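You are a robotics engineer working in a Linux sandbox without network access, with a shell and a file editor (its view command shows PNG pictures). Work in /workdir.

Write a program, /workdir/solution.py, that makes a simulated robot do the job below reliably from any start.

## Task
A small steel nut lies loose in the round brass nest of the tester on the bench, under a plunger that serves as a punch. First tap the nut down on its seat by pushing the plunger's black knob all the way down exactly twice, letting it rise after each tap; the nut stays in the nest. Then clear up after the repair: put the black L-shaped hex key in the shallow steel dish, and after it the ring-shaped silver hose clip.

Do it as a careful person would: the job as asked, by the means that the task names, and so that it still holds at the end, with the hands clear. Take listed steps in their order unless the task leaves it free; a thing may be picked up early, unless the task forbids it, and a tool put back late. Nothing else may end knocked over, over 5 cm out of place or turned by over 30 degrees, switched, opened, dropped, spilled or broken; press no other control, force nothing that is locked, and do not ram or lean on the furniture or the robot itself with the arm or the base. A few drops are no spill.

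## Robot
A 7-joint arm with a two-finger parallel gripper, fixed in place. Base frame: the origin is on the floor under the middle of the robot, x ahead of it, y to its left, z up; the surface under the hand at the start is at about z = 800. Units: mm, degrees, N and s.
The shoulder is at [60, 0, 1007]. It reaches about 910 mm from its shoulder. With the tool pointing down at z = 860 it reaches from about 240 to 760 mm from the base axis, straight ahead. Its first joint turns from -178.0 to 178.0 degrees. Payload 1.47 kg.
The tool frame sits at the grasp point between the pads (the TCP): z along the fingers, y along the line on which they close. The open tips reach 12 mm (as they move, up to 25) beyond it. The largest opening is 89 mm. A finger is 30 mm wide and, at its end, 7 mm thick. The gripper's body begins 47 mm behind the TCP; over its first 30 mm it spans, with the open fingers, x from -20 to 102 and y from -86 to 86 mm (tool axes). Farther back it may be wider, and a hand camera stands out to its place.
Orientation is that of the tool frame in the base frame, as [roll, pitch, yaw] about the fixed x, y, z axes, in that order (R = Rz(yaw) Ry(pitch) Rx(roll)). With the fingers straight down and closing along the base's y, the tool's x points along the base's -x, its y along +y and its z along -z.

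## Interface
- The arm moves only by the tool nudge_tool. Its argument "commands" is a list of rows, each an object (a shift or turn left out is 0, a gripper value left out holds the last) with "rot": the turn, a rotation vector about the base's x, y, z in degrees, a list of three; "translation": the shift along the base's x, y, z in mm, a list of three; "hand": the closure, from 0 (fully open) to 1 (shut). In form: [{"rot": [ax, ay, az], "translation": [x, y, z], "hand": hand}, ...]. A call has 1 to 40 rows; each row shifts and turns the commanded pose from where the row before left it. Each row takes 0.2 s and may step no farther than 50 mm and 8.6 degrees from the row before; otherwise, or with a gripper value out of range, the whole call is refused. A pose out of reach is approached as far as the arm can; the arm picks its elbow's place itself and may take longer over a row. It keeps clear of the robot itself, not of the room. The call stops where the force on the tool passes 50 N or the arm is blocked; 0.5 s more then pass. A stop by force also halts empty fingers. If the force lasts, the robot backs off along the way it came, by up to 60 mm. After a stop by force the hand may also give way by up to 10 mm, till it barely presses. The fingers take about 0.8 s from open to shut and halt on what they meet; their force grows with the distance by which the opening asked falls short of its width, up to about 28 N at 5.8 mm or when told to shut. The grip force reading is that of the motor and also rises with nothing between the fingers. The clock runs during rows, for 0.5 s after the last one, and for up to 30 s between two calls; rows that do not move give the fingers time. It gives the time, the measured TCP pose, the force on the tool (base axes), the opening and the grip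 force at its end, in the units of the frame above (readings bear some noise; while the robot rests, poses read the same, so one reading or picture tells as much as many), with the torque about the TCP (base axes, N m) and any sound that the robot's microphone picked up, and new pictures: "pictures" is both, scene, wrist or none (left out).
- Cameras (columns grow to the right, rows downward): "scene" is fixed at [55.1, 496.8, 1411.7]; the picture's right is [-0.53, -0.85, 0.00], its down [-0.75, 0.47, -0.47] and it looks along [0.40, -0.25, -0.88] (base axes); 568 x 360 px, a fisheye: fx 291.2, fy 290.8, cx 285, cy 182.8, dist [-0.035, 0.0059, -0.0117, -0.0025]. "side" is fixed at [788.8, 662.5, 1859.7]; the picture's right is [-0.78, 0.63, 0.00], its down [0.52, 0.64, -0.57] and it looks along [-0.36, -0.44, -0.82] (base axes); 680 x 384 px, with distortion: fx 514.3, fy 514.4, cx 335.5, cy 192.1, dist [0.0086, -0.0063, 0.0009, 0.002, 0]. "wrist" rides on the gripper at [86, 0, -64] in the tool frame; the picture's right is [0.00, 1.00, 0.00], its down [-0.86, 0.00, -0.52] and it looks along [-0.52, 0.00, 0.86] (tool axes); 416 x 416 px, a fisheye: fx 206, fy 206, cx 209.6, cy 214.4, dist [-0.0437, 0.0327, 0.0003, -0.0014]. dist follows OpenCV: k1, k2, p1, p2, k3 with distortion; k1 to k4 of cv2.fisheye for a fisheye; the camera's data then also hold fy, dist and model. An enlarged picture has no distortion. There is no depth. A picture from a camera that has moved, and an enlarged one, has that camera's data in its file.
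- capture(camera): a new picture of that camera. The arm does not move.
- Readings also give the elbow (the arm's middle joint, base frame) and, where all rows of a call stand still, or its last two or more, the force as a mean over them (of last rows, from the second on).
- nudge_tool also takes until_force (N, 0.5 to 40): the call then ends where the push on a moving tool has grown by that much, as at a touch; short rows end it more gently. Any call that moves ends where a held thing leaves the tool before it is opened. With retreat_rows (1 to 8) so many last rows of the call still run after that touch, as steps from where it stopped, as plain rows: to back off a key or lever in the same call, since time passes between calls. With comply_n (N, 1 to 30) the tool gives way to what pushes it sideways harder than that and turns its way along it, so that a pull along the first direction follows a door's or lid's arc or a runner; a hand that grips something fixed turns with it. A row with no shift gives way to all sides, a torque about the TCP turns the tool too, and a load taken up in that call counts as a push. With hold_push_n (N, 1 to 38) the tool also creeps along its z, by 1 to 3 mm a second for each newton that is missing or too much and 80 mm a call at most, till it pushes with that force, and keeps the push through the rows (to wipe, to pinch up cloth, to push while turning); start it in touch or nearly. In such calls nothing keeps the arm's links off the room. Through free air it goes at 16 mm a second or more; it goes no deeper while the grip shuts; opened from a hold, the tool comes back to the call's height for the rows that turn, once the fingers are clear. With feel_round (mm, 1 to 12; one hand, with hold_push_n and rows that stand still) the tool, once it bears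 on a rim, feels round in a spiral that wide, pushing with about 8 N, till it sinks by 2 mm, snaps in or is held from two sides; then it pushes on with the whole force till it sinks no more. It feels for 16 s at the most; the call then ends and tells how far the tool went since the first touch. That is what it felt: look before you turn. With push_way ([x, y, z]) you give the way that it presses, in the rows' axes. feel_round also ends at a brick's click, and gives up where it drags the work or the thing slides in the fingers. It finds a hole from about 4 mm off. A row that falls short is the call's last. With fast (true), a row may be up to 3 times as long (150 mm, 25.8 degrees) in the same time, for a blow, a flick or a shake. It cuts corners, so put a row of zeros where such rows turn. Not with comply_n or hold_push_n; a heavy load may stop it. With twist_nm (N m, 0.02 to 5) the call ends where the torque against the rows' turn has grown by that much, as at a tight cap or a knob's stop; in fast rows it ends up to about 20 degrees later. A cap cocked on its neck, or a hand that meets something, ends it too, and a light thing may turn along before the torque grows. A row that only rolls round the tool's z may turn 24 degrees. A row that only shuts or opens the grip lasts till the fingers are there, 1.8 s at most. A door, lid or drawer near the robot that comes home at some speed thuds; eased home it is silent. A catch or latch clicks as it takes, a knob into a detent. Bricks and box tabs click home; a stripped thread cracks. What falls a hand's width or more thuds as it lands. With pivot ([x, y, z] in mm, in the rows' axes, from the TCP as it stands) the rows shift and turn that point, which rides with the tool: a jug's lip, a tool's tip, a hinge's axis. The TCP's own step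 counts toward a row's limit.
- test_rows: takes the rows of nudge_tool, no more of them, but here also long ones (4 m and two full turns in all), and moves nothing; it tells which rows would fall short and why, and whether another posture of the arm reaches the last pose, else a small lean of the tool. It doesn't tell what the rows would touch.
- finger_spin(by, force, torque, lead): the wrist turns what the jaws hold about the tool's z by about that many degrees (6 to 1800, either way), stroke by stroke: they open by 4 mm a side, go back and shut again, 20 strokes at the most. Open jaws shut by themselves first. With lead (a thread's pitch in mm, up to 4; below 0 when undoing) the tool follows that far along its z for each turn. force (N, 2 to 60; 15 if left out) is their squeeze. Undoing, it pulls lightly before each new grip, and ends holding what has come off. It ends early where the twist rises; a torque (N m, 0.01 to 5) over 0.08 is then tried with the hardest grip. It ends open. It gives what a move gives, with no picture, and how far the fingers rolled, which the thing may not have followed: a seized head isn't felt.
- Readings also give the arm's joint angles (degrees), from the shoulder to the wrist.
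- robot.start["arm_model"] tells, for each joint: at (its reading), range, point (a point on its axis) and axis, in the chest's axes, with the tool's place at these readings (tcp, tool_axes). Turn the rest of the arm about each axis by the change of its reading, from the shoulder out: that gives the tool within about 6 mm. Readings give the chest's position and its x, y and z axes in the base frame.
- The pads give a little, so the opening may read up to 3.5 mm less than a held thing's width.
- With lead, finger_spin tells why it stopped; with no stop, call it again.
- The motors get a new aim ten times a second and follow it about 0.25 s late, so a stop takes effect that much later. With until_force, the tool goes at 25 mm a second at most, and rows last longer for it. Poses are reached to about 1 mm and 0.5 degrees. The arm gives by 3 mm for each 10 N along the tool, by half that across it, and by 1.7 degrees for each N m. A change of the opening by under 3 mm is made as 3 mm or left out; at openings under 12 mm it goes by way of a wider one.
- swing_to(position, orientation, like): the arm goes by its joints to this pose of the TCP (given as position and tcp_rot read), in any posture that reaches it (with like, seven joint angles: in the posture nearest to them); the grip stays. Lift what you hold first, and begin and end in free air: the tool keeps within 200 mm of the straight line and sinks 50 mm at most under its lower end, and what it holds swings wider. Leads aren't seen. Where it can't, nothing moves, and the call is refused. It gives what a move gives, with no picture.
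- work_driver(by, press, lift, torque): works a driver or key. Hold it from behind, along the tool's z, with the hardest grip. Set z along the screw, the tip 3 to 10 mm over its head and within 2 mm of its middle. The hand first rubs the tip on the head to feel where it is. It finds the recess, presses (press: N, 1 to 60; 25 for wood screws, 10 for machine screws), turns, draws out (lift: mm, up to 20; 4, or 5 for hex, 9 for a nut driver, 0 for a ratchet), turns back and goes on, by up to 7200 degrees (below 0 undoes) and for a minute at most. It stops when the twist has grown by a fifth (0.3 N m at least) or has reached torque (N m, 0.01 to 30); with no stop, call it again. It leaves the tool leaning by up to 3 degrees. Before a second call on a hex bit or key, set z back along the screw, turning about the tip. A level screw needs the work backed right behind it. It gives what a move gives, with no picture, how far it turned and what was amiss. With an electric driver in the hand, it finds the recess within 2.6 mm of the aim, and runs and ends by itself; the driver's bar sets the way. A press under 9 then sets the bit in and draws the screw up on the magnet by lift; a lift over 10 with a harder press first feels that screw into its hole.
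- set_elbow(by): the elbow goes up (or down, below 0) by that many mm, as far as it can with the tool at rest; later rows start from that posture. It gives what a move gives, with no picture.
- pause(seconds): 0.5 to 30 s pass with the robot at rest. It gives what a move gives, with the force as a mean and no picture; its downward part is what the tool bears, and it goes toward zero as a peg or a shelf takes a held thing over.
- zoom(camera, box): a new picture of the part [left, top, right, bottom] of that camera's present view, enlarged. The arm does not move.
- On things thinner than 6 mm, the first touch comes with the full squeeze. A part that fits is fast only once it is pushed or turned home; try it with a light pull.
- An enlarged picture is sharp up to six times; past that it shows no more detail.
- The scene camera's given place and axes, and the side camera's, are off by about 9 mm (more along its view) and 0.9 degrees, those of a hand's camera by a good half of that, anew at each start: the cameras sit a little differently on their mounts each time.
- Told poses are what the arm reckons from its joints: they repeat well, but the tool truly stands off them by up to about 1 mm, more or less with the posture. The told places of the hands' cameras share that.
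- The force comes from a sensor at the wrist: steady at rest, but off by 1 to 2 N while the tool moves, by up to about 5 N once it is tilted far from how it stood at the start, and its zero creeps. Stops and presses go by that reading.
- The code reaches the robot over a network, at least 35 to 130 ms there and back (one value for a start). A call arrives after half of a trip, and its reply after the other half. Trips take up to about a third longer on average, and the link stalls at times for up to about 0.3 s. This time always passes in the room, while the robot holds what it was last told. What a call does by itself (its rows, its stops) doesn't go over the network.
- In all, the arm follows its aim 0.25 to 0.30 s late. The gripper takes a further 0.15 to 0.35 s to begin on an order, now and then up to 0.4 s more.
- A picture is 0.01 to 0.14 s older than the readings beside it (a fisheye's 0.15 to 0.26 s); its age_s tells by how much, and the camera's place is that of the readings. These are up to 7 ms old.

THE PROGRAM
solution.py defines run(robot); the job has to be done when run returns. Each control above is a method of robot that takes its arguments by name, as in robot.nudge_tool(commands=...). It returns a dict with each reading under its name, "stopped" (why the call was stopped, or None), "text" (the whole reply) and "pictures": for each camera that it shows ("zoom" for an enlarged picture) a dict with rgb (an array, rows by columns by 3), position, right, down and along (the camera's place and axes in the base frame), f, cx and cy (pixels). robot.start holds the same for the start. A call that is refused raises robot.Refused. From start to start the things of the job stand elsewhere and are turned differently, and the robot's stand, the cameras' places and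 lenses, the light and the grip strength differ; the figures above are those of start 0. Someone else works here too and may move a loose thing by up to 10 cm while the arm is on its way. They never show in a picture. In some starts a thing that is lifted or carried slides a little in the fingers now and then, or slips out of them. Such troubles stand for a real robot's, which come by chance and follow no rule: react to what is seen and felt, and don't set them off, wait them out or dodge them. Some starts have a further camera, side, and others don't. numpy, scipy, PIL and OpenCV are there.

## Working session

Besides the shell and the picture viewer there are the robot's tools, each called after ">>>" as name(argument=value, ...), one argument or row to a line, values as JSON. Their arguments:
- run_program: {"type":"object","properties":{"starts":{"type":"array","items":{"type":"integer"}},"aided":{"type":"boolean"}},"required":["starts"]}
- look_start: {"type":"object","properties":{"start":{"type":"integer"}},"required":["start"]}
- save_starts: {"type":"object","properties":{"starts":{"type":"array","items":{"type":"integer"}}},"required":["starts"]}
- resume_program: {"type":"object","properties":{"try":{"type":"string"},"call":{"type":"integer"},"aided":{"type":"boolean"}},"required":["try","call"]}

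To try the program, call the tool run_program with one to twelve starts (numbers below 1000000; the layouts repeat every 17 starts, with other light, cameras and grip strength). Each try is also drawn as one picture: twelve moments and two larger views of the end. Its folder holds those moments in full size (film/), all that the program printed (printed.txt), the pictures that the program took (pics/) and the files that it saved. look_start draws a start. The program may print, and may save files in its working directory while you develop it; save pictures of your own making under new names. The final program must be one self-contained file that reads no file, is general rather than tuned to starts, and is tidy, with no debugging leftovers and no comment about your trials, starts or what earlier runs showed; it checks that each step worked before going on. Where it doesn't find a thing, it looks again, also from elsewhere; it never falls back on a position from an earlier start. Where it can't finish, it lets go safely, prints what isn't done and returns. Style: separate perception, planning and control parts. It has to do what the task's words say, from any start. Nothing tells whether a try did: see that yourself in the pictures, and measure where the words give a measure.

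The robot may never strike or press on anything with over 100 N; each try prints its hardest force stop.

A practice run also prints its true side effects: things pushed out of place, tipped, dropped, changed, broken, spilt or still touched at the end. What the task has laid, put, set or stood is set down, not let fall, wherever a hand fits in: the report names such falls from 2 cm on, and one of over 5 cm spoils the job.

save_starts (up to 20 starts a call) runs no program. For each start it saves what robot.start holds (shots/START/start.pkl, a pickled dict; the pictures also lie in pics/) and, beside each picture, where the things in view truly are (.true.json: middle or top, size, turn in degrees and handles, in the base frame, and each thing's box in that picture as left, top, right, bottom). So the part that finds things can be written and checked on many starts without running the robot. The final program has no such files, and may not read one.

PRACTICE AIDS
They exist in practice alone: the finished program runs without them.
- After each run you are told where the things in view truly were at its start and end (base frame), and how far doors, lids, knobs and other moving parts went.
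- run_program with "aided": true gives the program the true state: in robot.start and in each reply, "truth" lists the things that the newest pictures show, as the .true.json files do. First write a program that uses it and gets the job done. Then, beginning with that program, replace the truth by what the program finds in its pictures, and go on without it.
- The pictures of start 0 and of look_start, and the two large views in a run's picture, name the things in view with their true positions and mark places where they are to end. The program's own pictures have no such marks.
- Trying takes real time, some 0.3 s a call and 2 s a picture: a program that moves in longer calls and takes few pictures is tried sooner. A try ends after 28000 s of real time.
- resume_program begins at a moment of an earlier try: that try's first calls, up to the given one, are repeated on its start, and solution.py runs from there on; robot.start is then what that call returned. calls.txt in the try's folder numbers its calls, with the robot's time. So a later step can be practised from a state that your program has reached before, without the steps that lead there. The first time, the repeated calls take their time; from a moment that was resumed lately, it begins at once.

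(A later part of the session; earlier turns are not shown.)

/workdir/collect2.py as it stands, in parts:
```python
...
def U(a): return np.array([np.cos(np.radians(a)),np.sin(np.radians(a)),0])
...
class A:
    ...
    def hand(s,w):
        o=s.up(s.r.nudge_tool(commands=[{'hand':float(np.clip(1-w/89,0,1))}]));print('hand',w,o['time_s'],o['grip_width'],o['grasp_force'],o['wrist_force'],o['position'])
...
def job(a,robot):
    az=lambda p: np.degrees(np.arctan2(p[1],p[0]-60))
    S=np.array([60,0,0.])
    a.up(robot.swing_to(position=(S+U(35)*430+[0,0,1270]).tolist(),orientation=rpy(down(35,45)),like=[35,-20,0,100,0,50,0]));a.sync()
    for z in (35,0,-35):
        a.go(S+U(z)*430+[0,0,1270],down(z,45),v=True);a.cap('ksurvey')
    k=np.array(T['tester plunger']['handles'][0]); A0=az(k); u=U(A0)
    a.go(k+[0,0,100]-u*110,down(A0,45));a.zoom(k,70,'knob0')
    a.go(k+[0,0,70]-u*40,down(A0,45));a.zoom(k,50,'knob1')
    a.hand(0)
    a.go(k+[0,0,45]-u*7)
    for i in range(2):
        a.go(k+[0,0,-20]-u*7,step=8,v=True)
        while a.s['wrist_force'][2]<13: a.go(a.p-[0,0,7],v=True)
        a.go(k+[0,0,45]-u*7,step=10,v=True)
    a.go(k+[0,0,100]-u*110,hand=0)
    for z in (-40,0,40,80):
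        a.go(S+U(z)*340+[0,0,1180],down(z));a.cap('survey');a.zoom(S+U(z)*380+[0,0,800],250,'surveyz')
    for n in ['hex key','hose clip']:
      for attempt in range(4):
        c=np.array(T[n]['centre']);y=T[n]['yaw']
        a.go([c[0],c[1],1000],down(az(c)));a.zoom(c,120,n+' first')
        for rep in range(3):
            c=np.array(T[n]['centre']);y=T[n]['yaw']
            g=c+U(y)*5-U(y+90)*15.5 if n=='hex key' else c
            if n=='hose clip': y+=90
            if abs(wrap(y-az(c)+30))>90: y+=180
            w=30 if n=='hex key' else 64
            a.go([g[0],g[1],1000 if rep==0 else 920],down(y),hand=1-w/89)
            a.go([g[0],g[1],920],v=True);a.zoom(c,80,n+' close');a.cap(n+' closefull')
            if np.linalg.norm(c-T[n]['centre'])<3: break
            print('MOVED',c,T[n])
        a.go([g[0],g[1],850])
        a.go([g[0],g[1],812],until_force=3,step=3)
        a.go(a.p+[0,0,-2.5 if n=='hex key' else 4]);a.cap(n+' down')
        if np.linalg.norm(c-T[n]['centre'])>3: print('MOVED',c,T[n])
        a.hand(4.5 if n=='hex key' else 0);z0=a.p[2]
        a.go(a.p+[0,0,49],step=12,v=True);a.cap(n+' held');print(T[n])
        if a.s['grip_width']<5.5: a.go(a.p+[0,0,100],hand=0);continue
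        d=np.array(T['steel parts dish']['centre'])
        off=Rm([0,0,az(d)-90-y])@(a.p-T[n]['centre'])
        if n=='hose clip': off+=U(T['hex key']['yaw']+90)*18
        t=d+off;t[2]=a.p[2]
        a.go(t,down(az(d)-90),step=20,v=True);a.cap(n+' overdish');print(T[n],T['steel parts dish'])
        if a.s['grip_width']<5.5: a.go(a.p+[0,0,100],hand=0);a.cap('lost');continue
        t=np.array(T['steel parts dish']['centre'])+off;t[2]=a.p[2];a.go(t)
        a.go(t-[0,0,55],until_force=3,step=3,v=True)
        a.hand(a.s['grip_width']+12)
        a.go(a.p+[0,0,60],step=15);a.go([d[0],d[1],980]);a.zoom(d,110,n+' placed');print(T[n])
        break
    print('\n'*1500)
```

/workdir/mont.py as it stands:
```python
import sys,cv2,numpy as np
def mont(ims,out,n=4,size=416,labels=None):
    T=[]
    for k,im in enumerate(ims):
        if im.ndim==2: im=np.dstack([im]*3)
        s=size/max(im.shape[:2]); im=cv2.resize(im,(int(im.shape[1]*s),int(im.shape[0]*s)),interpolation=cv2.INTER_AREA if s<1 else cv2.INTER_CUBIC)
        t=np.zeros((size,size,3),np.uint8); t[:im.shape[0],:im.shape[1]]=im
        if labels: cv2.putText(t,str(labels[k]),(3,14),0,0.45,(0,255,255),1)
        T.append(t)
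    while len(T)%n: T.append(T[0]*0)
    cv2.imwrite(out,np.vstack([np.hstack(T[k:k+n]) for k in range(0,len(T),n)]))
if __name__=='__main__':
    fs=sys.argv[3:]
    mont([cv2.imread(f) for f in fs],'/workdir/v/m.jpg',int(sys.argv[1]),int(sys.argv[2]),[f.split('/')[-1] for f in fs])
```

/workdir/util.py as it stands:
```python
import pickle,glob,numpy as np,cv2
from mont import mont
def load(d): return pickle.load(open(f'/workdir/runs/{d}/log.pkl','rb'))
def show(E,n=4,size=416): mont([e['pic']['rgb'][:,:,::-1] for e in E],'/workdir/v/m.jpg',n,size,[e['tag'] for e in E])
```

>>> run_program(
  starts=[0,1,2,3,4,5,6,7,8],
  aided=true,
)

```text
start 0: the program ran to its end; ended at 102 s after 80 calls; force stops 0; side effects: none; picture: runs/006_start0/film.png
truly, at the start (base frame, mm): tester plunger middle [728.0, 318.0, 1006.0], slid to -0.0 (shut 0.0, open 62.0); hex key middle [420.0, 279.0, 802.0], turned 175.0 degrees; steel parts dish middle [235.0, 340.0, 821.0], turned -148.0 degrees; hose clip middle [459.0, 158.0, 806.0], turned -100.0 degrees
truly, at the end (base frame, mm): tester plunger middle [728.0, 318.0, 1006.0], slid to -0.0 (shut 0.0, open 62.0); hex key middle [237.0, 344.0, 816.0], turned 155.0 degrees; steel parts dish middle [235.0, 340.0, 821.0], turned -148.0 degrees; hose clip middle [226.0, 325.0, 820.0], turned -122.0 degrees; sponge middle [551.0, 340.0, 816.0]
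truly, parts that move: tester plunger slides from 0 (shut) to 62 (open) mm: -0 at the start, -0 to 62 on the way, -0 at the end; tester power switch turns from 0 (shut) to 90 (open) degrees: 0 at the start, 0 to 0 on the way, 0 at the end; tester reset button slides from 0 (shut) to 4 (open) mm: -0 at the start, -0 to -0 on the way, -0 at the end; tester air valve turns from 0 (shut) to 90 (open) degrees: 0 at the start, 0 to 0 on the way, 0 at the end
-3.5, 133.7, -0.1, 46.5, 31.1] []
{'name': 'hose clip', 'centre': [459.0, 158.0, 856.0], 'size': [42.0, 49.0, 12.0], 'yaw': -100.0, 'tilt': 1, 'foot_top_z': [849.0, 862.0]}
go [226.8 323.2 873.1] 92.6 [226.8, 323.6, 873.1] [-180.0, 0.1, -26.6] [0.1, 0.0, -0.6] 41.6 26.9  [40.8, -13.1, 21.9, 146.6, 6.9, 45.8, 84.0] []
{'name': 'hose clip', 'centre': [226.0, 324.0, 855.0], 'size': [42.0, 49.0, 12.0], 'yaw': -122.0, 'tilt': 2, 'foot_top_z': [848.0, 863.0]} {'name': 'steel parts dish', 'centre': [235.0, 340.0, 821.0], 'size': [150.0, 146.0, 42.0], 'yaw': -148.0, 'tilt': 0, 'foot_top_z': [800.0, 842.0]}
go [226.8 323.2 818.1] 97.1 [226.6, 324.2, 837.8] [-180.0, 0.0, -26.6] [-0.2, -0.2, 0.7] 41.6 27.2 stopped in row 14: the force on the tool chan [40.0, -8.0, 23.1, 148.8, 5.1, 38.7, 85.6] []
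hand 53.6 98.5 53.7 0.1 [0.0, 0.1, -0.3] [226.6, 324.2, 837.8]
{'name': 'hose clip', 'centre': [226.0, 325.0, 820.0], 'size': [42.0, 49.0, 12.0], 'yaw': -122.0, 'tilt': 0, 'foot_top_z': [814.0, 826.0]}

start 1: the program ran to its end; ended at 106 s after 82 calls; force stops 0; side effects: none; picture: runs/006_start1/film.png
truly, at the start (base frame, mm): tester plunger middle [657.0, 389.0, 1006.0], slid to -0.0 (shut 0.0, open 62.0); hex key middle [339.0, 199.0, 802.0], turned 71.0 degrees; steel parts dish middle [188.0, 348.0, 821.0], turned 28.0 degrees; hose clip middle [564.0, 90.0, 806.0], turned 103.0 degrees
truly, at the end (base frame, mm): tester plunger middle [657.0, 389.0, 1006.0], slid to -0.0 (shut 0.0, open 62.0); hex key middle [185.0, 342.0, 816.0], turned -19.0 degrees; steel parts dish middle [188.0, 348.0, 821.0], turned 28.0 degrees; hose clip middle [193.0, 363.0, 820.0], turned 70.0 degrees; sponge middle [481.0, 410.0, 816.0]; moulded cap middle [562.0, 280.0, 811.0], turned -45.0 degrees
truly, parts that move: tester plunger slides from 0 (shut) to 62 (open) mm: -0 at the start, -0 to 62 on the way, -0 at the end; tester power switch turns from 0 (shut) to 90 (open) degrees: 0 at the start, 0 to 0 on the way, 0 at the end; tester reset button slides from 0 (shut) to 4 (open) mm: -0 at the start, -0 to -0 on the way, -0 at the end; tester air valve turns from 0 (shut) to 90 (open) degrees: 0 at the start, 0 to 0 on the way, 0 at the end; kitchen scale tare button slides from 0 (shut) to 2 (open) mm: -0 at the start, -0 to -0 on the way, -0 at the end
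 14.0, -3.9, 115.6, 1.4, 50.3, -4.2] []
{'name': 'hose clip', 'centre': [563.0, 90.0, 855.0], 'size': [42.0, 49.0, 12.0], 'yaw': 103.0, 'tilt': 1, 'foot_top_z': [848.0, 861.0]}
go [194.5 364.5 873.5] 97.2 [193.7, 363.3, 873.4] [180.0, -0.2, -19.7] [0.1, -0.3, -0.6] 42.0 21.8  [39.4, -9.1, 30.3, 142.2, 6.1, 45.8, 84.9] []
{'name': 'hose clip', 'centre': [194.0, 363.0, 855.0], 'size': [42.0, 49.0, 12.0], 'yaw': 70.0, 'tilt': 1, 'foot_top_z': [848.0, 861.0]} {'name': 'steel parts dish', 'centre': [188.0, 348.0, 821.0], 'size': [150.0, 146.0, 42.0], 'yaw': 28.0, 'tilt': 0, 'foot_top_z': [800.0, 842.0]}
go [194.5 364.5 818.5] 101.7 [193.4, 363.1, 838.4] [180.0, -0.3, -19.7] [0.0, -0.6, 0.1] 42.0 21.8 stopped in row 14: the force on the tool chan [38.7, -4.0, 31.3, 144.4, 2.9, 39.0, 87.4] []
hand 54.0 102.9 54.1 0.2 [0.0, -0.2, -0.4] [193.4, 363.1, 838.4]
{'name': 'hose clip', 'centre': [193.0, 363.0, 820.0], 'size': [42.0, 49.0, 12.0], 'yaw': 70.0, 'tilt': 0, 'foot_top_z': [814.0, 826.0]}

start 2: the program ran to its end; ended at 103 s after 80 calls; force stops 0; side effects: none; picture: runs/006_start2/film.png
truly, at the start (base frame, mm): tester plunger middle [622.0, 354.0, 1006.0], slid to -0.0 (shut 0.0, open 62.0); hex key middle [368.0, 93.0, 802.0], turned 157.0 degrees; steel parts dish middle [207.0, 332.0, 821.0], turned 169.0 degrees; hose clip middle [429.0, -29.0, 806.0], turned 71.0 degrees
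truly, at the end (base frame, mm): tester plunger middle [622.0, 354.0, 1006.0], slid to -0.0 (shut 0.0, open 62.0); hex key middle [209.0, 336.0, 816.0], turned 158.0 degrees; steel parts dish middle [207.0, 332.0, 821.0], turned 169.0 degrees; hose clip middle [200.0, 316.0, 820.0], turned 66.0 degrees; sponge middle [445.0, 375.0, 816.0]; moulded cap middle [527.0, 244.0, 811.0], turned -45.0 degrees; M10 hex nut middle [622.0, 354.0, 853.0], turned -45.0 degrees; moulded cap middle [587.0, 184.0, 811.0], turned -5.0 degrees
truly, parts that move: tester plunger slides from 0 (shut) to 62 (open) mm: -0 at the start, -0 to 62 on the way, -0 at the end; tester power switch turns from 0 (shut) to 90 (open) degrees: 0 at the start, 0 to 0 on the way, 0 at the end; tester reset button slides from 0 (shut) to 4 (open) mm: -0 at the start, -0 to -0 on the way, -0 at the end; tester air valve turns from 0 (shut) to 90 (open) degrees: 0 at the start, 0 to 0 on the way, 0 at the end; kitchen scale tare button slides from 0 (shut) to 2 (open) mm: -0 at the start, -0 to -0 on the way, -0 at the end
-11.4, -17.8, 145.3, -5.0, 45.8, 18.6] []
{'name': 'hose clip', 'centre': [429.0, -29.0, 855.0], 'size': [42.0, 49.0, 12.0], 'yaw': 71.0, 'tilt': 0, 'foot_top_z': [848.0, 861.0]}
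go [200.2 315.4 873.1] 94.1 [199.4, 316.1, 872.8] [179.9, 0.2, -24.0] [0.1, 0.1, -0.2] 42.0 20.8  [37.9, -17.8, 28.3, 149.8, 11.8, 46.7, 81.0] []
{'name': 'hose clip', 'centre': [199.0, 316.0, 855.0], 'size': [42.0, 49.0, 12.0], 'yaw': 66.0, 'tilt': 0, 'foot_top_z': [848.0, 861.0]} {'name': 'steel parts dish', 'centre': [207.0, 332.0, 821.0], 'size': [150.0, 146.0, 42.0], 'yaw': 169.0, 'tilt': 0, 'foot_top_z': [800.0, 842.0]}
go [200.2 315.4 818.1] 98.4 [199.7, 315.4, 837.9] [179.9, 0.1, -24.0] [0.2, -0.1, 1.1] 42.0 20.4 stopped in row 14: the force on the tool chan [36.9, -12.6, 30.0, 152.3, 10.2, 39.2, 82.4] []
hand 54.0 99.6 54.1 0.0 [0.0, 0.0, 0.0] [199.7, 315.4, 837.9]
{'name': 'hose clip', 'centre': [200.0, 316.0, 820.0], 'size': [42.0, 49.0, 12.0], 'yaw': 66.0, 'tilt': 0, 'foot_top_z': [814.0, 826.0]}

start 3: the program ran to its end; ended at 159 s after 135 calls; force stops 0; side effects: hex key was let fall 3 cm into its place; picture: runs/006_start3/film.png
truly, at the start (base frame, mm): tester plunger middle [690.0, -240.0, 1006.0], slid to -0.0 (shut 0.0, open 62.0); hex key middle [399.0, -330.0, 802.0], turned -51.0 degrees; steel parts dish middle [403.0, 76.0, 821.0], turned 15.0 degrees; hose clip middle [387.0, -85.0, 806.0], turned 149.0 degrees
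truly, at the end (base frame, mm): tester plunger middle [690.0, -240.0, 1006.0], slid to -0.0 (shut 0.0, open 62.0); hex key middle [377.0, -146.0, 802.0], turned -6.0 degrees; steel parts dish middle [403.0, 76.0, 821.0], turned 15.0 degrees; hose clip middle [404.0, 94.0, 820.0], turned -167.0 degrees; sponge middle [580.0, -100.0, 816.0]; moulded cap middle [545.0, -250.0, 811.0], turned -90.0 degrees; M10 hex nut middle [690.0, -240.0, 853.0], turned -90.0 degrees
truly, parts that move: tester plunger slides from 0 (shut) to 62 (open) mm: -0 at the start, -0 to 62 on the way, -0 at the end; tester power switch turns from 0 (shut) to 90 (open) degrees: 0 at the start, 0 to 0 on the way, 0 at the end; tester reset button slides from 0 (shut) to 4 (open) mm: -0 at the start, -0 to -0 on the way, -0 at the end; tester air valve turns from 0 (shut) to 90 (open) degrees: 0 at the start, 0 to 0 on the way, 0 at the end
4, -13.0, 152.7, -5.8, 46.2, 99.6] []
{'name': 'hose clip', 'centre': [376.0, -103.0, 855.0], 'size': [42.0, 49.0, 12.0], 'yaw': 157.0, 'tilt': 0, 'foot_top_z': [849.0, 862.0]}
go [403.9  94.6 873. ] 150.1 [404.1, 94.9, 872.6] [-179.8, -0.1, -77.5] [-0.1, -0.2, -0.8] 41.9 24.7  [13.1, -13.8, 2.4, 148.3, 0.6, 45.3, 92.5] []
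{'name': 'hose clip', 'centre': [404.0, 94.0, 855.0], 'size': [42.0, 49.0, 12.0], 'yaw': -167.0, 'tilt': 0, 'foot_top_z': [849.0, 861.0]} {'name': 'steel parts dish', 'centre': [403.0, 76.0, 821.0], 'size': [150.0, 146.0, 42.0], 'yaw': 15.0, 'tilt': 0, 'foot_top_z': [800.0, 842.0]}
go [403.9  94.6 818. ] 154.6 [403.6, 94.0, 837.9] [-179.8, -0.1, -77.5] [0.5, -0.2, 0.2] 41.9 24.6 stopped in row 14: the force on the tool chan [12.9, -9.0, 2.6, 150.6, 0.4, 38.2, 92.5] []
hand 53.9 155.8 54.0 0.0 [0.3, 0.0, -0.3] [403.6, 94.0, 837.9]
{'name': 'hose clip', 'centre': [404.0, 94.0, 820.0], 'size': [42.0, 49.0, 12.0], 'yaw': -167.0, 'tilt': 0, 'foot_top_z': [814.0, 826.0]}

start 4: the program ran to its end; ended at 106 s after 80 calls; force stops 0; side effects: none; picture: runs/006_start4/film.png
truly, at the start (base frame, mm): tester plunger middle [640.0, -290.0, 1006.0], slid to -0.0 (shut 0.0, open 62.0); hex key middle [254.0, -348.0, 802.0], turned -171.0 degrees; steel parts dish middle [266.0, 132.0, 821.0], turned 74.0 degrees; hose clip middle [298.0, -147.0, 806.0], turned 44.0 degrees
truly, at the end (base frame, mm): tester plunger middle [640.0, -290.0, 1006.0], slid to -0.0 (shut 0.0, open 62.0); hex key middle [262.0, 131.0, 816.0], turned -56.0 degrees; steel parts dish middle [266.0, 132.0, 821.0], turned 74.0 degrees; hose clip middle [282.0, 141.0, 820.0], turned 32.0 degrees; sponge middle [530.0, -150.0, 816.0]
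truly, parts that move: tester plunger slides from 0 (shut) to 62 (open) mm: -0 at the start, -0 to 62 on the way, -0 at the end; tester power switch turns from 0 (shut) to 90 (open) degrees: 0 at the start, 0 to 0 on the way, 0 at the end; tester reset button slides from 0 (shut) to 4 (open) mm: -0 at the start, -0 to -0 on the way, -0 at the end; tester air valve turns from 0 (shut) to 90 (open) degrees: 0 at the start, 0 to 0 on the way, 0 at the end
, 157.8, -50.7, 71.1, 55.5] []
{'name': 'hose clip', 'centre': [298.0, -147.0, 855.0], 'size': [42.0, 49.0, 12.0], 'yaw': 44.0, 'tilt': 1, 'foot_top_z': [849.0, 861.0]}
go [281.8 141.7 873.4] 96.7 [281.5, 141.4, 872.6] [180.0, -0.2, -57.7] [-0.2, 0.3, -0.3] 42.0 26.0  [59.2, -39.4, -28.3, 163.9, -22.0, 54.1, 107.6] []
{'name': 'hose clip', 'centre': [282.0, 141.0, 854.0], 'size': [42.0, 49.0, 12.0], 'yaw': 32.0, 'tilt': 0, 'foot_top_z': [848.0, 861.0]} {'name': 'steel parts dish', 'centre': [266.0, 132.0, 821.0], 'size': [150.0, 146.0, 42.0], 'yaw': 74.0, 'tilt': 0, 'foot_top_z': [800.0, 842.0]}
go [281.8 141.7 818.4] 101.2 [281.3, 140.7, 838.6] [179.9, -0.2, -57.7] [0.2, -0.1, 0.3] 42.0 26.7 stopped in row 14: the force on the tool chan [58.5, -33.4, -30.0, 166.9, -23.1, 45.3, 107.2] []
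hand 54.0 102.4 54.0 0.1 [0.1, 0.1, 0.1] [281.3, 140.8, 838.6]
{'name': 'hose clip', 'centre': [282.0, 141.0, 820.0], 'size': [42.0, 49.0, 12.0], 'yaw': 32.0, 'tilt': 0, 'foot_top_z': [814.0, 826.0]}

start 5: the program ran to its end; ended at 104 s after 80 calls; force stops 0; side effects: none; picture: runs/006_start5/film.png
truly, at the start (base frame, mm): tester plunger middle [640.0, -240.0, 1006.0], slid to -0.0 (shut 0.0, open 62.0); hex key middle [305.0, -261.0, 802.0], turned 131.0 degrees; steel parts dish middle [269.0, 9.0, 821.0], turned 17.0 degrees; hose clip middle [427.0, -246.0, 806.0], turned -37.0 degrees
truly, at the end (base frame, mm): tester plunger middle [640.0, -240.0, 1006.0], slid to -0.0 (shut 0.0, open 62.0); hex key middle [274.0, 10.0, 816.0], turned 95.0 degrees; steel parts dish middle [269.0, 9.0, 821.0], turned 17.0 degrees; hose clip middle [251.0, 10.0, 820.0], turned 2.0 degrees; sponge middle [530.0, -100.0, 816.0]; moulded cap middle [495.0, -250.0, 811.0], turned -90.0 degrees; moulded cap middle [495.0, -335.0, 811.0], turned -50.0 degrees
truly, parts that move: tester plunger slides from 0 (shut) to 62 (open) mm: -0 at the start, -0 to 62 on the way, -0 at the end; tester power switch turns from 0 (shut) to 90 (open) degrees: 0 at the start, 0 to 0 on the way, 0 at the end; tester reset button slides from 0 (shut) to 4 (open) mm: -0 at the start, -0 to -0 on the way, -0 at the end; tester air valve turns from 0 (shut) to 90 (open) degrees: 0 at the start, 0 to 0 on the way, 0 at the end
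6.5, 3.3, -50.7, 131.0, 3.5, 47.0, 90.1] []
{'name': 'hose clip', 'centre': [426.0, -247.0, 855.0], 'size': [42.0, 49.0, 12.0], 'yaw': -37.0, 'tilt': 1, 'foot_top_z': [849.0, 862.0]}
go [251.5  10.  873.3] 94.8 [250.9, 9.7, 872.7] [179.8, 0.3, -87.3] [0.1, 0.1, -0.5] 42.0 21.9  [19.8, -61.8, -20.0, 175.0, -18.8, 66.7, 105.2] []
{'name': 'hose clip', 'centre': [251.0, 9.0, 855.0], 'size': [42.0, 49.0, 12.0], 'yaw': 2.0, 'tilt': 1, 'foot_top_z': [848.0, 861.0]} {'name': 'steel parts dish', 'centre': [269.0, 9.0, 821.0], 'size': [150.0, 146.0, 42.0], 'yaw': 17.0, 'tilt': 0, 'foot_top_z': [800.0, 842.0]}
go [251.5  10.  818.3] 99.3 [251.2, 10.2, 837.9] [179.8, 0.3, -87.4] [-0.1, 0.2, 0.8] 42.0 22.2 stopped in row 14: the force on the tool chan [18.0, -56.5, -21.7, 179.1, -21.1, 57.5, 104.8] []
hand 54.0 100.8 54.0 0.1 [-0.1, 0.2, 0.2] [251.2, 10.2, 837.9]
{'name': 'hose clip', 'centre': [251.0, 10.0, 820.0], 'size': [42.0, 49.0, 12.0], 'yaw': 2.0, 'tilt': 0, 'foot_top_z': [814.0, 826.0]}

start 6: the program ran to its end; ended at 103 s after 80 calls; force stops 0; side effects: none; picture: runs/006_start6/film.png
truly, at the start (base frame, mm): tester plunger middle [657.0, 318.0, 1006.0], slid to -0.0 (shut 0.0, open 62.0); hex key middle [433.0, 159.0, 802.0], turned -68.0 degrees; steel parts dish middle [261.0, 295.0, 821.0], turned -59.0 degrees; hose clip middle [429.0, 1.0, 806.0], turned -88.0 degrees
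truly, at the end (base frame, mm): tester plunger middle [657.0, 318.0, 1006.0], slid to -0.0 (shut 0.0, open 62.0); hex key middle [259.0, 292.0, 816.0], turned -34.0 degrees; steel parts dish middle [261.0, 295.0, 821.0], turned -59.0 degrees; hose clip middle [273.0, 310.0, 820.0], turned -125.0 degrees; sponge middle [481.0, 340.0, 816.0]; moulded cap middle [562.0, 209.0, 811.0], turned -45.0 degrees; M10 hex nut middle [657.0, 318.0, 853.0], turned -45.0 degrees; moulded cap middle [622.0, 149.0, 811.0], turned -5.0 degrees
truly, parts that move: tester plunger slides from 0 (shut) to 62 (open) mm: -0 at the start, -0 to 62 on the way, -0 at the end; tester power switch turns from 0 (shut) to 90 (open) degrees: 0 at the start, 0 to 0 on the way, 0 at the end; tester reset button slides from 0 (shut) to 4 (open) mm: -0 at the start, -0 to -0 on the way, -0 at the end; tester air valve turns from 0 (shut) to 90 (open) degrees: 0 at the start, 0 to 0 on the way, 0 at the end; kitchen scale tare button slides from 0 (shut) to 2 (open) mm: -0 at the start, -0 to -0 on the way, -0 at the end
 -19.7, 146.1, -5.9, 45.2, 2.7] []
{'name': 'hose clip', 'centre': [428.0, 0.0, 855.0], 'size': [42.0, 49.0, 12.0], 'yaw': -89.0, 'tilt': 0, 'foot_top_z': [849.0, 861.0]}
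go [271.6 309.3 873.3] 94.4 [272.4, 310.2, 873.2] [179.8, -0.3, -34.1] [-0.2, -0.2, 0.0] 41.9 26.5  [34.6, -10.5, 21.0, 144.2, 4.9, 45.9, 86.0] []
{'name': 'hose clip', 'centre': [273.0, 310.0, 855.0], 'size': [42.0, 49.0, 12.0], 'yaw': -125.0, 'tilt': 0, 'foot_top_z': [849.0, 862.0]} {'name': 'steel parts dish', 'centre': [261.0, 295.0, 821.0], 'size': [150.0, 146.0, 42.0], 'yaw': -59.0, 'tilt': 0, 'foot_top_z': [800.0, 842.0]}
go [271.6 309.3 818.3] 98.8 [272.8, 309.9, 838.1] [179.9, -0.2, -34.2] [-0.7, -0.9, 1.5] 41.9 27.2 stopped in row 14: the force on the tool chan [34.0, -5.6, 21.8, 146.4, 2.9, 39.0, 87.6] []
hand 53.9 100.0 54.0 0.0 [-0.3, -0.2, 0.2] [272.8, 309.9, 838.1]
{'name': 'hose clip', 'centre': [273.0, 310.0, 820.0], 'size': [42.0, 49.0, 12.0], 'yaw': -125.0, 'tilt': 0, 'foot_top_z': [814.0, 826.0]}

start 7: the program ran to its end; ended at 121 s after 94 calls; force stops 0; side effects: none; picture: runs/006_start7/film.png
truly, at the start (base frame, mm): tester plunger middle [640.0, -290.0, 1006.0], slid to -0.0 (shut 0.0, open 62.0); hex key middle [437.0, -212.0, 802.0], turned -91.0 degrees; steel parts dish middle [300.0, 128.0, 821.0], turned -33.0 degrees; hose clip middle [225.0, -91.0, 806.0], turned -160.0 degrees
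truly, at the end (base frame, mm): tester plunger middle [640.0, -290.0, 1006.0], slid to -0.0 (shut 0.0, open 62.0); hex key middle [297.0, 127.0, 816.0], turned -60.0 degrees; steel parts dish middle [300.0, 128.0, 821.0], turned -33.0 degrees; hose clip middle [318.0, 136.0, 820.0], turned -156.0 degrees; sponge middle [530.0, -150.0, 816.0]
truly, parts that move: tester plunger slides from 0 (shut) to 62 (open) mm: -0 at the start, -0 to 62 on the way, -0 at the end; tester power switch turns from 0 (shut) to 90 (open) degrees: 0 at the start, 0 to 0 on the way, 0 at the end; tester reset button slides from 0 (shut) to 4 (open) mm: -0 at the start, -0 to -0 on the way, -0 at the end; tester air valve turns from 0 (shut) to 90 (open) degrees: 0 at the start, 0 to 0 on the way, 0 at the end; kitchen scale tare button slides from 0 (shut) to 2 (open) mm: -0 at the start, -0 to -0 on the way, -0 at the end
.2, 56.1, 73.2] []
{'name': 'hose clip', 'centre': [282.0, -160.0, 855.0], 'size': [42.0, 49.0, 12.0], 'yaw': -176.0, 'tilt': 0, 'foot_top_z': [849.0, 862.0]}
go [316.7 135.4 873.2] 112.0 [317.0, 136.1, 873.0] [-179.9, -0.2, -62.1] [-0.6, -0.2, -0.4] 42.0 25.1  [38.1, -28.8, -10.6, 160.0, -7.1, 48.5, 95.6] []
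{'name': 'hose clip', 'centre': [317.0, 137.0, 855.0], 'size': [42.0, 49.0, 12.0], 'yaw': -153.0, 'tilt': 0, 'foot_top_z': [849.0, 861.0]} {'name': 'steel parts dish', 'centre': [300.0, 128.0, 821.0], 'size': [150.0, 146.0, 42.0], 'yaw': -33.0, 'tilt': 0, 'foot_top_z': [800.0, 842.0]}
go [316.7 135.4 818.2] 116.5 [317.2, 135.9, 838.5] [-179.9, -0.2, -62.1] [-0.3, -0.2, -0.5] 42.0 25.8 stopped in row 14: the force on the tool chan [37.8, -23.1, -10.8, 162.6, -6.9, 40.3, 95.2] []
hand 54.0 118.0 54.0 0.0 [-0.5, -0.2, -0.4] [317.3, 135.9, 838.6]
{'name': 'hose clip', 'centre': [318.0, 136.0, 820.0], 'size': [42.0, 49.0, 12.0], 'yaw': -156.0, 'tilt': 0, 'foot_top_z': [814.0, 826.0]}

start 8: the program ran to its end; ended at 106 s after 80 calls; force stops 0; side effects: none; picture: runs/006_start8/film.png
truly, at the start (base frame, mm): tester plunger middle [728.0, 318.0, 1006.0], slid to -0.0 (shut 0.0, open 62.0); hex key middle [571.0, 50.0, 802.0], turned -139.0 degrees; steel parts dish middle [196.0, 397.0, 821.0], turned -5.0 degrees; hose clip middle [488.0, 198.0, 806.0], turned 36.0 degrees
truly, at the end (base frame, mm): tester plunger middle [728.0, 318.0, 1006.0], slid to -0.0 (shut 0.0, open 62.0); hex key middle [197.0, 401.0, 816.0], turned 163.0 degrees; steel parts dish middle [196.0, 397.0, 821.0], turned -5.0 degrees; hose clip middle [190.0, 379.0, 820.0], turned 72.0 degrees; sponge middle [551.0, 340.0, 816.0]
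truly, parts that move: tester plunger slides from 0 (shut) to 62 (open) mm: -0 at the start, -0 to 62 on the way, -0 at the end; tester power switch turns from 0 (shut) to 90 (open) degrees: 0 at the start, 0 to 0 on the way, 0 at the end; tester reset button slides from 0 (shut) to 4 (open) mm: -0 at the start, -0 to -0 on the way, -0 at the end; tester air valve turns from 0 (shut) to 90 (open) degrees: 0 at the start, 0 to 0 on the way, 0 at the end; kitchen scale tare button slides from 0 (shut) to 2 (open) mm: -0 at the start, -0 to -0 on the way, -0 at the end
.2, 7.2, 0.5, 124.6, 0.0, 48.3, 78.7] []
{'name': 'hose clip', 'centre': [488.0, 198.0, 855.0], 'size': [42.0, 49.0, 12.0], 'yaw': 37.0, 'tilt': 0, 'foot_top_z': [849.0, 861.0]}
go [189.8 379.3 873.5] 97.3 [190.1, 379.3, 872.9] [-179.8, 0.1, -19.0] [0.1, -0.3, -0.5] 42.1 27.8  [45.9, -5.8, 25.0, 139.6, 3.6, 45.5, 87.3] []
{'name': 'hose clip', 'centre': [190.0, 380.0, 855.0], 'size': [42.0, 49.0, 12.0], 'yaw': 71.0, 'tilt': 0, 'foot_top_z': [849.0, 861.0]} {'name': 'steel parts dish', 'centre': [196.0, 397.0, 821.0], 'size': [150.0, 146.0, 42.0], 'yaw': -5.0, 'tilt': 0, 'foot_top_z': [800.0, 842.0]}
go [189.8 379.3 818.5] 101.7 [190.1, 379.4, 838.5] [-179.8, 0.1, -19.0] [0.0, -0.1, 0.3] 42.1 28.1 stopped in row 14: the force on the tool chan [45.5, -1.1, 25.6, 141.7, 0.9, 39.1, 89.4] []
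hand 54.1 103.1 54.1 0.0 [0.1, 0.2, -0.1] [190.1, 379.4, 838.5]
{'name': 'hose clip', 'centre': [190.0, 379.0, 820.0], 'size': [42.0, 49.0, 12.0], 'yaw': 72.0, 'tilt': 0, 'foot_top_z': [814.0, 826.0]}
```

```bash
cd /workdir; for s in 3 7; do grep -A2 -B2 "left th" runs/006_start$s/printed.txt | sed "s/'size.*'yaw'/yaw/" | cut -c1-150; echo; done; grep -h "MOVED" runs/006*/printed.txt | cut -c1-100;  grep -h -A1 "hand 4.5" runs/006_start[0124568]/printed.txt | cut -c1-120
```

```text
go [ 353.5 -398.3  871.4] 75.9 [352.6, -398.3, 871.2] [-180.0, -0.1, -23.2] [0.1, -0.1, -0.5] 6.5 22.6  [-3.7, 18.1, -52.9, 119.2, 18.7, 51.0, -43.9] 
{'name': 'hex key', 'centre': [353.0, -382.0, 849.0], yaw: -23.0, 'tilt': 0, 'foot_top_z': [846.0, 851.0], 'handles': [[339.0, -393.0, 849.0]]}
go [390.   66.1 871.4] 79.4 [375.0, -116.0, 871.5] [179.8, -0.3, -56.3] [0.2, 0.0, -0.3] 4.0 0.0 stopped in row 15: the held thing left the to [12.2, 
{'name': 'hex key', 'centre': [377.0, -146.0, 802.0], yaw: 15.0, 'tilt': 0, 'foot_top_z': [800.0, 842.0]}
go [ 380.6 -161.9  920. ] 85.8 [380.8, -161.5, 920.2] [179.8, 0.2, -4.9] [0.2, 0.0, -0.2] 30.1 0.1  [22.4, -26.2, -46.0, 142.5, -22.1, 58.4, -3.6] []
--
go [387. -85. 812.] 122.2 [387.5, -85.0, 820.1] [-179.9, 0.0, -120.9] [0.1, -0.3, 0.3] 64.1 0.3 stopped in row 12: the force on the tool chan [-1.9, -
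hand 0 125.2 41.9 25.0 [0.0, -0.1, -0.7] [387.6, -84.9, 824.1]
go [387.5 -85.  873.1] 126.7 [386.7, -84.8, 873.1] [-179.7, 0.1, -120.9] [0.2, -0.1, -0.7] 26.8 1.1 stopped in row 6: the held thing left the too [-2.
{'name': 'hose clip', 'centre': [376.0, -102.0, 806.0], yaw: 157.0, 'tilt': 0, 'foot_top_z': [800.0, 812.0]}
go [400.5 113.8 873.1] 129.6 [400.1, 114.5, 873.1] [179.8, -0.2, -77.5] [0.1, -0.3, -0.6] 0.0 17.9  [16.2, -13.1, 2.5, 147.5, 0.5, 45.8, 95.8] []


MOVED [ 399. -330.  802.] {'name': 'hex key', 'centre': [355.0, -382.0, 802.0], 'size': [95.0, 36.0,
MOVED [225. -91. 806.] {'name': 'hose clip', 'centre': [283.0, -161.0, 806.0], 'size': [42.0, 49.0, 
hand 4.5 60.9 6.5 26.7 [-0.3, -2.2, 6.6] [417.0, 294.8, 824.4]
go [415.8 294.9 871.2] 62.7 [415.8, 294.7, 871.3] [-179.9, 0.0, -4.4] [0.2, 0.0, -0.7] 6.5 26.5  [28.0, 5.8, 11.8, 127.0
--
hand 4.5 62.6 6.5 19.8 [-1.6, -0.8, 5.3] [354.8, 199.7, 824.8]
go [355.2 199.4 871.4] 64.4 [354.5, 199.3, 871.5] [179.9, -0.1, 70.9] [-0.2, -0.3, -0.4] 6.5 19.2  [35.5, -13.8, -1.4, 1
--
hand 4.5 59.8 6.5 3.9 [-0.3, -0.8, 6.3] [370.5, 108.7, 824.6]
go [369.3 108.3 871.2] 61.6 [368.9, 108.4, 871.5] [-180.0, 0.0, -23.0] [0.1, 0.1, -0.2] 6.5 3.8  [14.7, -19.7, 4.7, 153.
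--
hand 4.5 61.8 6.5 26.2 [-0.8, 0.0, 5.3] [247.2, -333.7, 825.0]
go [ 247.2 -333.4  871.6] 63.5 [246.1, -333.4, 871.9] [180.0, -0.1, -171.1] [0.2, 0.0, -0.3] 6.5 26.0  [-7.9, -14.0, -52
--
hand 4.5 59.9 6.4 20.4 [0.4, 0.5, 5.5] [313.1, -246.6, 824.7]
go [ 312.4 -245.8  871.7] 61.7 [312.6, -246.4, 871.5] [179.6, 0.1, -49.0] [0.1, -0.2, -0.3] 6.4 20.3  [7.4, -22.2, -51.4
--
hand 4.5 62.0 6.5 3.9 [0.0, -1.3, 6.3] [420.7, 148.9, 825.1]
go [420.  148.5 871.7] 63.7 [419.2, 148.6, 871.4] [-180.0, -0.2, -67.7] [0.2, 0.0, 0.0] 6.5 3.9  [12.8, -7.4, 9.7, 142.1
--
hand 4.5 61.1 6.5 4.1 [-0.2, 0.7, 5.3] [557.5, 59.1, 825.0]
go [557.6  58.5 871.4] 62.9 [557.0, 58.8, 871.2] [180.0, -0.1, 40.8] [0.2, 0.0, -0.6] 6.5 3.6  [13.9, 12.4, -7.5, 118.3,
```

```bash
cd /workdir; sed -n '/left th/,$p' runs/006_start3/printed.txt | sed "s/'size.*'yaw'/yaw/" | cut -c1-130 | head -14; python3 -c "
from util import *
L=load('006_start3');i=[e['tag'] for e in L].index('lost');print(L[i]['truth']['hex key'],L[i-1]['state']['text'][-330:]);show(L[i-1:i+6]+L[-1:])"
```

```text
go [390.   66.1 871.4] 79.4 [375.0, -116.0, 871.5] [179.8, -0.3, -56.3] [0.2, 0.0, -0.3] 4.0 0.0 stopped in row 15: the held thing
{'name': 'hex key', 'centre': [377.0, -146.0, 802.0], yaw: 15.0, 'tilt': 0, 'foot_top_z': [800.0, 842.0]}
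go [ 380.6 -161.9  920. ] 85.8 [380.8, -161.5, 920.2] [179.8, 0.2, -4.9] [0.2, 0.0, -0.2] 30.1 0.1  [22.4, -26.2, -46.0, 142.5, -2
go [ 380.6 -161.9  812. ] 89.8 [380.5, -161.7, 824.7] [179.9, 0.1, -4.9] [0.0, -0.1, 1.1] 30.4 0.1 stopped in row 10: the force on
hand 4.5 93.7 4.3 0.1 [-1.3, 0.0, 6.2] [381.5, -162.3, 824.3]
go [ 380.5 -161.7  871.2] 95.5 [380.8, -162.0, 871.1] [-179.9, 0.0, -4.8] [0.2, 0.0, -0.4] 4.9 0.1  [23.0, -19.6, -49.8, 147.0, -2
{'name': 'hex key', 'centre': [377.0, -146.0, 802.0], yaw: -5.0, 'tilt': 180, 'foot_top_z': [800.0, 805.0], 'handles': [[369.0, -1
go [ 380.6 -161.9  920. ] 101.1 [381.3, -162.1, 920.6] [-179.9, 0.1, -4.9] [0.2, -0.1, -0.4] 30.1 0.1  [21.7, -25.8, -45.6, 142.4,
go [ 380.6 -161.9  812. ] 105.2 [380.3, -162.4, 824.9] [-179.9, 0.1, -4.9] [0.2, 0.2, 0.6] 30.1 0.0 stopped in row 11: the force o
hand 4.5 108.2 4.0 1.2 [-0.4, 1.0, 6.7] [381.7, -162.5, 824.5]
go [ 380.3 -162.4  871.4] 110.0 [380.4, -162.4, 871.3] [180.0, 0.0, -5.2] [0.1, -0.3, -0.5] 3.6 0.1  [22.1, -19.3, -48.9, 147.1, -
{'name': 'hex key', 'centre': [377.0, -146.0, 802.0], yaw: -5.0, 'tilt': 180, 'foot_top_z': [800.0, 805.0], 'handles': [[369.0, -1
go [387. -85. 920.] 117.8 [387.3, -85.0, 919.4] [-179.9, 0.0, -120.9] [0.2, -0.2, -0.4] 64.1 0.1  [-1.9, -23.0, -12.1, 147.2, -5.7
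go [387. -85. 812.] 122.2 [387.5, -85.0, 820.1] [-179.9, 0.0, -120.9] [0.1, -0.3, 0.3] 64.1 0.3 stopped in row 12: the force on th
{'name': 'hex key', 'centre': [377.0, -146.0, 802.0], 'size': [95.0, 36.0, 5.0], 'yaw': -5.0, 'tilt': 180, 'foot_top_z': [800.0, 805.0], 'handles': [[369.0, -130.0, 802.0]]} 2.2, -20.9, -32.6, 151.8, -15.7, 47.1, 48.5]
elbow: [3.9, -41.0, 1297.0]
joints allow a turn about the tool's z of: [140.0, -260.0]
chest position: [0.2, -0.2, 1007.0]
chest axes: [[1.0, -0.0001, 0.0], [0.0001, 1.0, 0.0], [0.0, 0.0, 1.0]]
stopped in row 15: the held thing left the tool; the commanded pose is now the measured one
```

View /workdir/v/m.jpg

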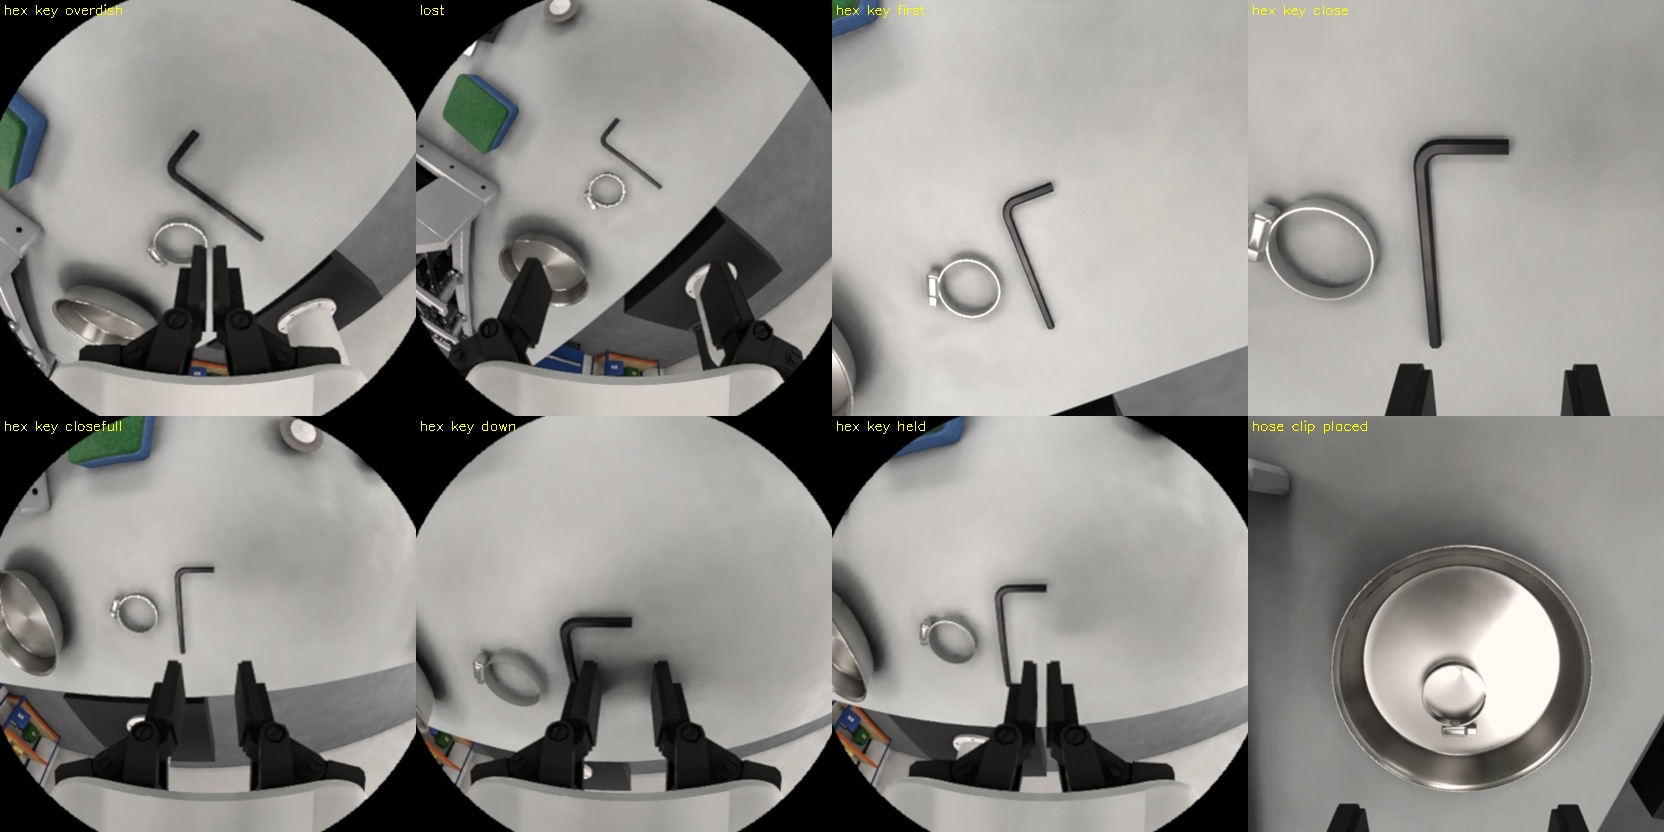

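```bash
cd /workdir; python3 - <<'EOF'
s=open('collect2.py').read()
s=s.replace("U(y+90)*15.5 if","U(y+90)*15.5*(1 if T[n]['tilt']<90 else -1) if").replace("a.hand(4.5 if n=='hex key' else 0)","a.hand(0)")
s=s.replace("print('\\n'*1500)","print(' '*2000+'.')")
open('collect2.py','w').write(s);open('solution.py','w').write(s)
EOF
```

```text
(no output)
```

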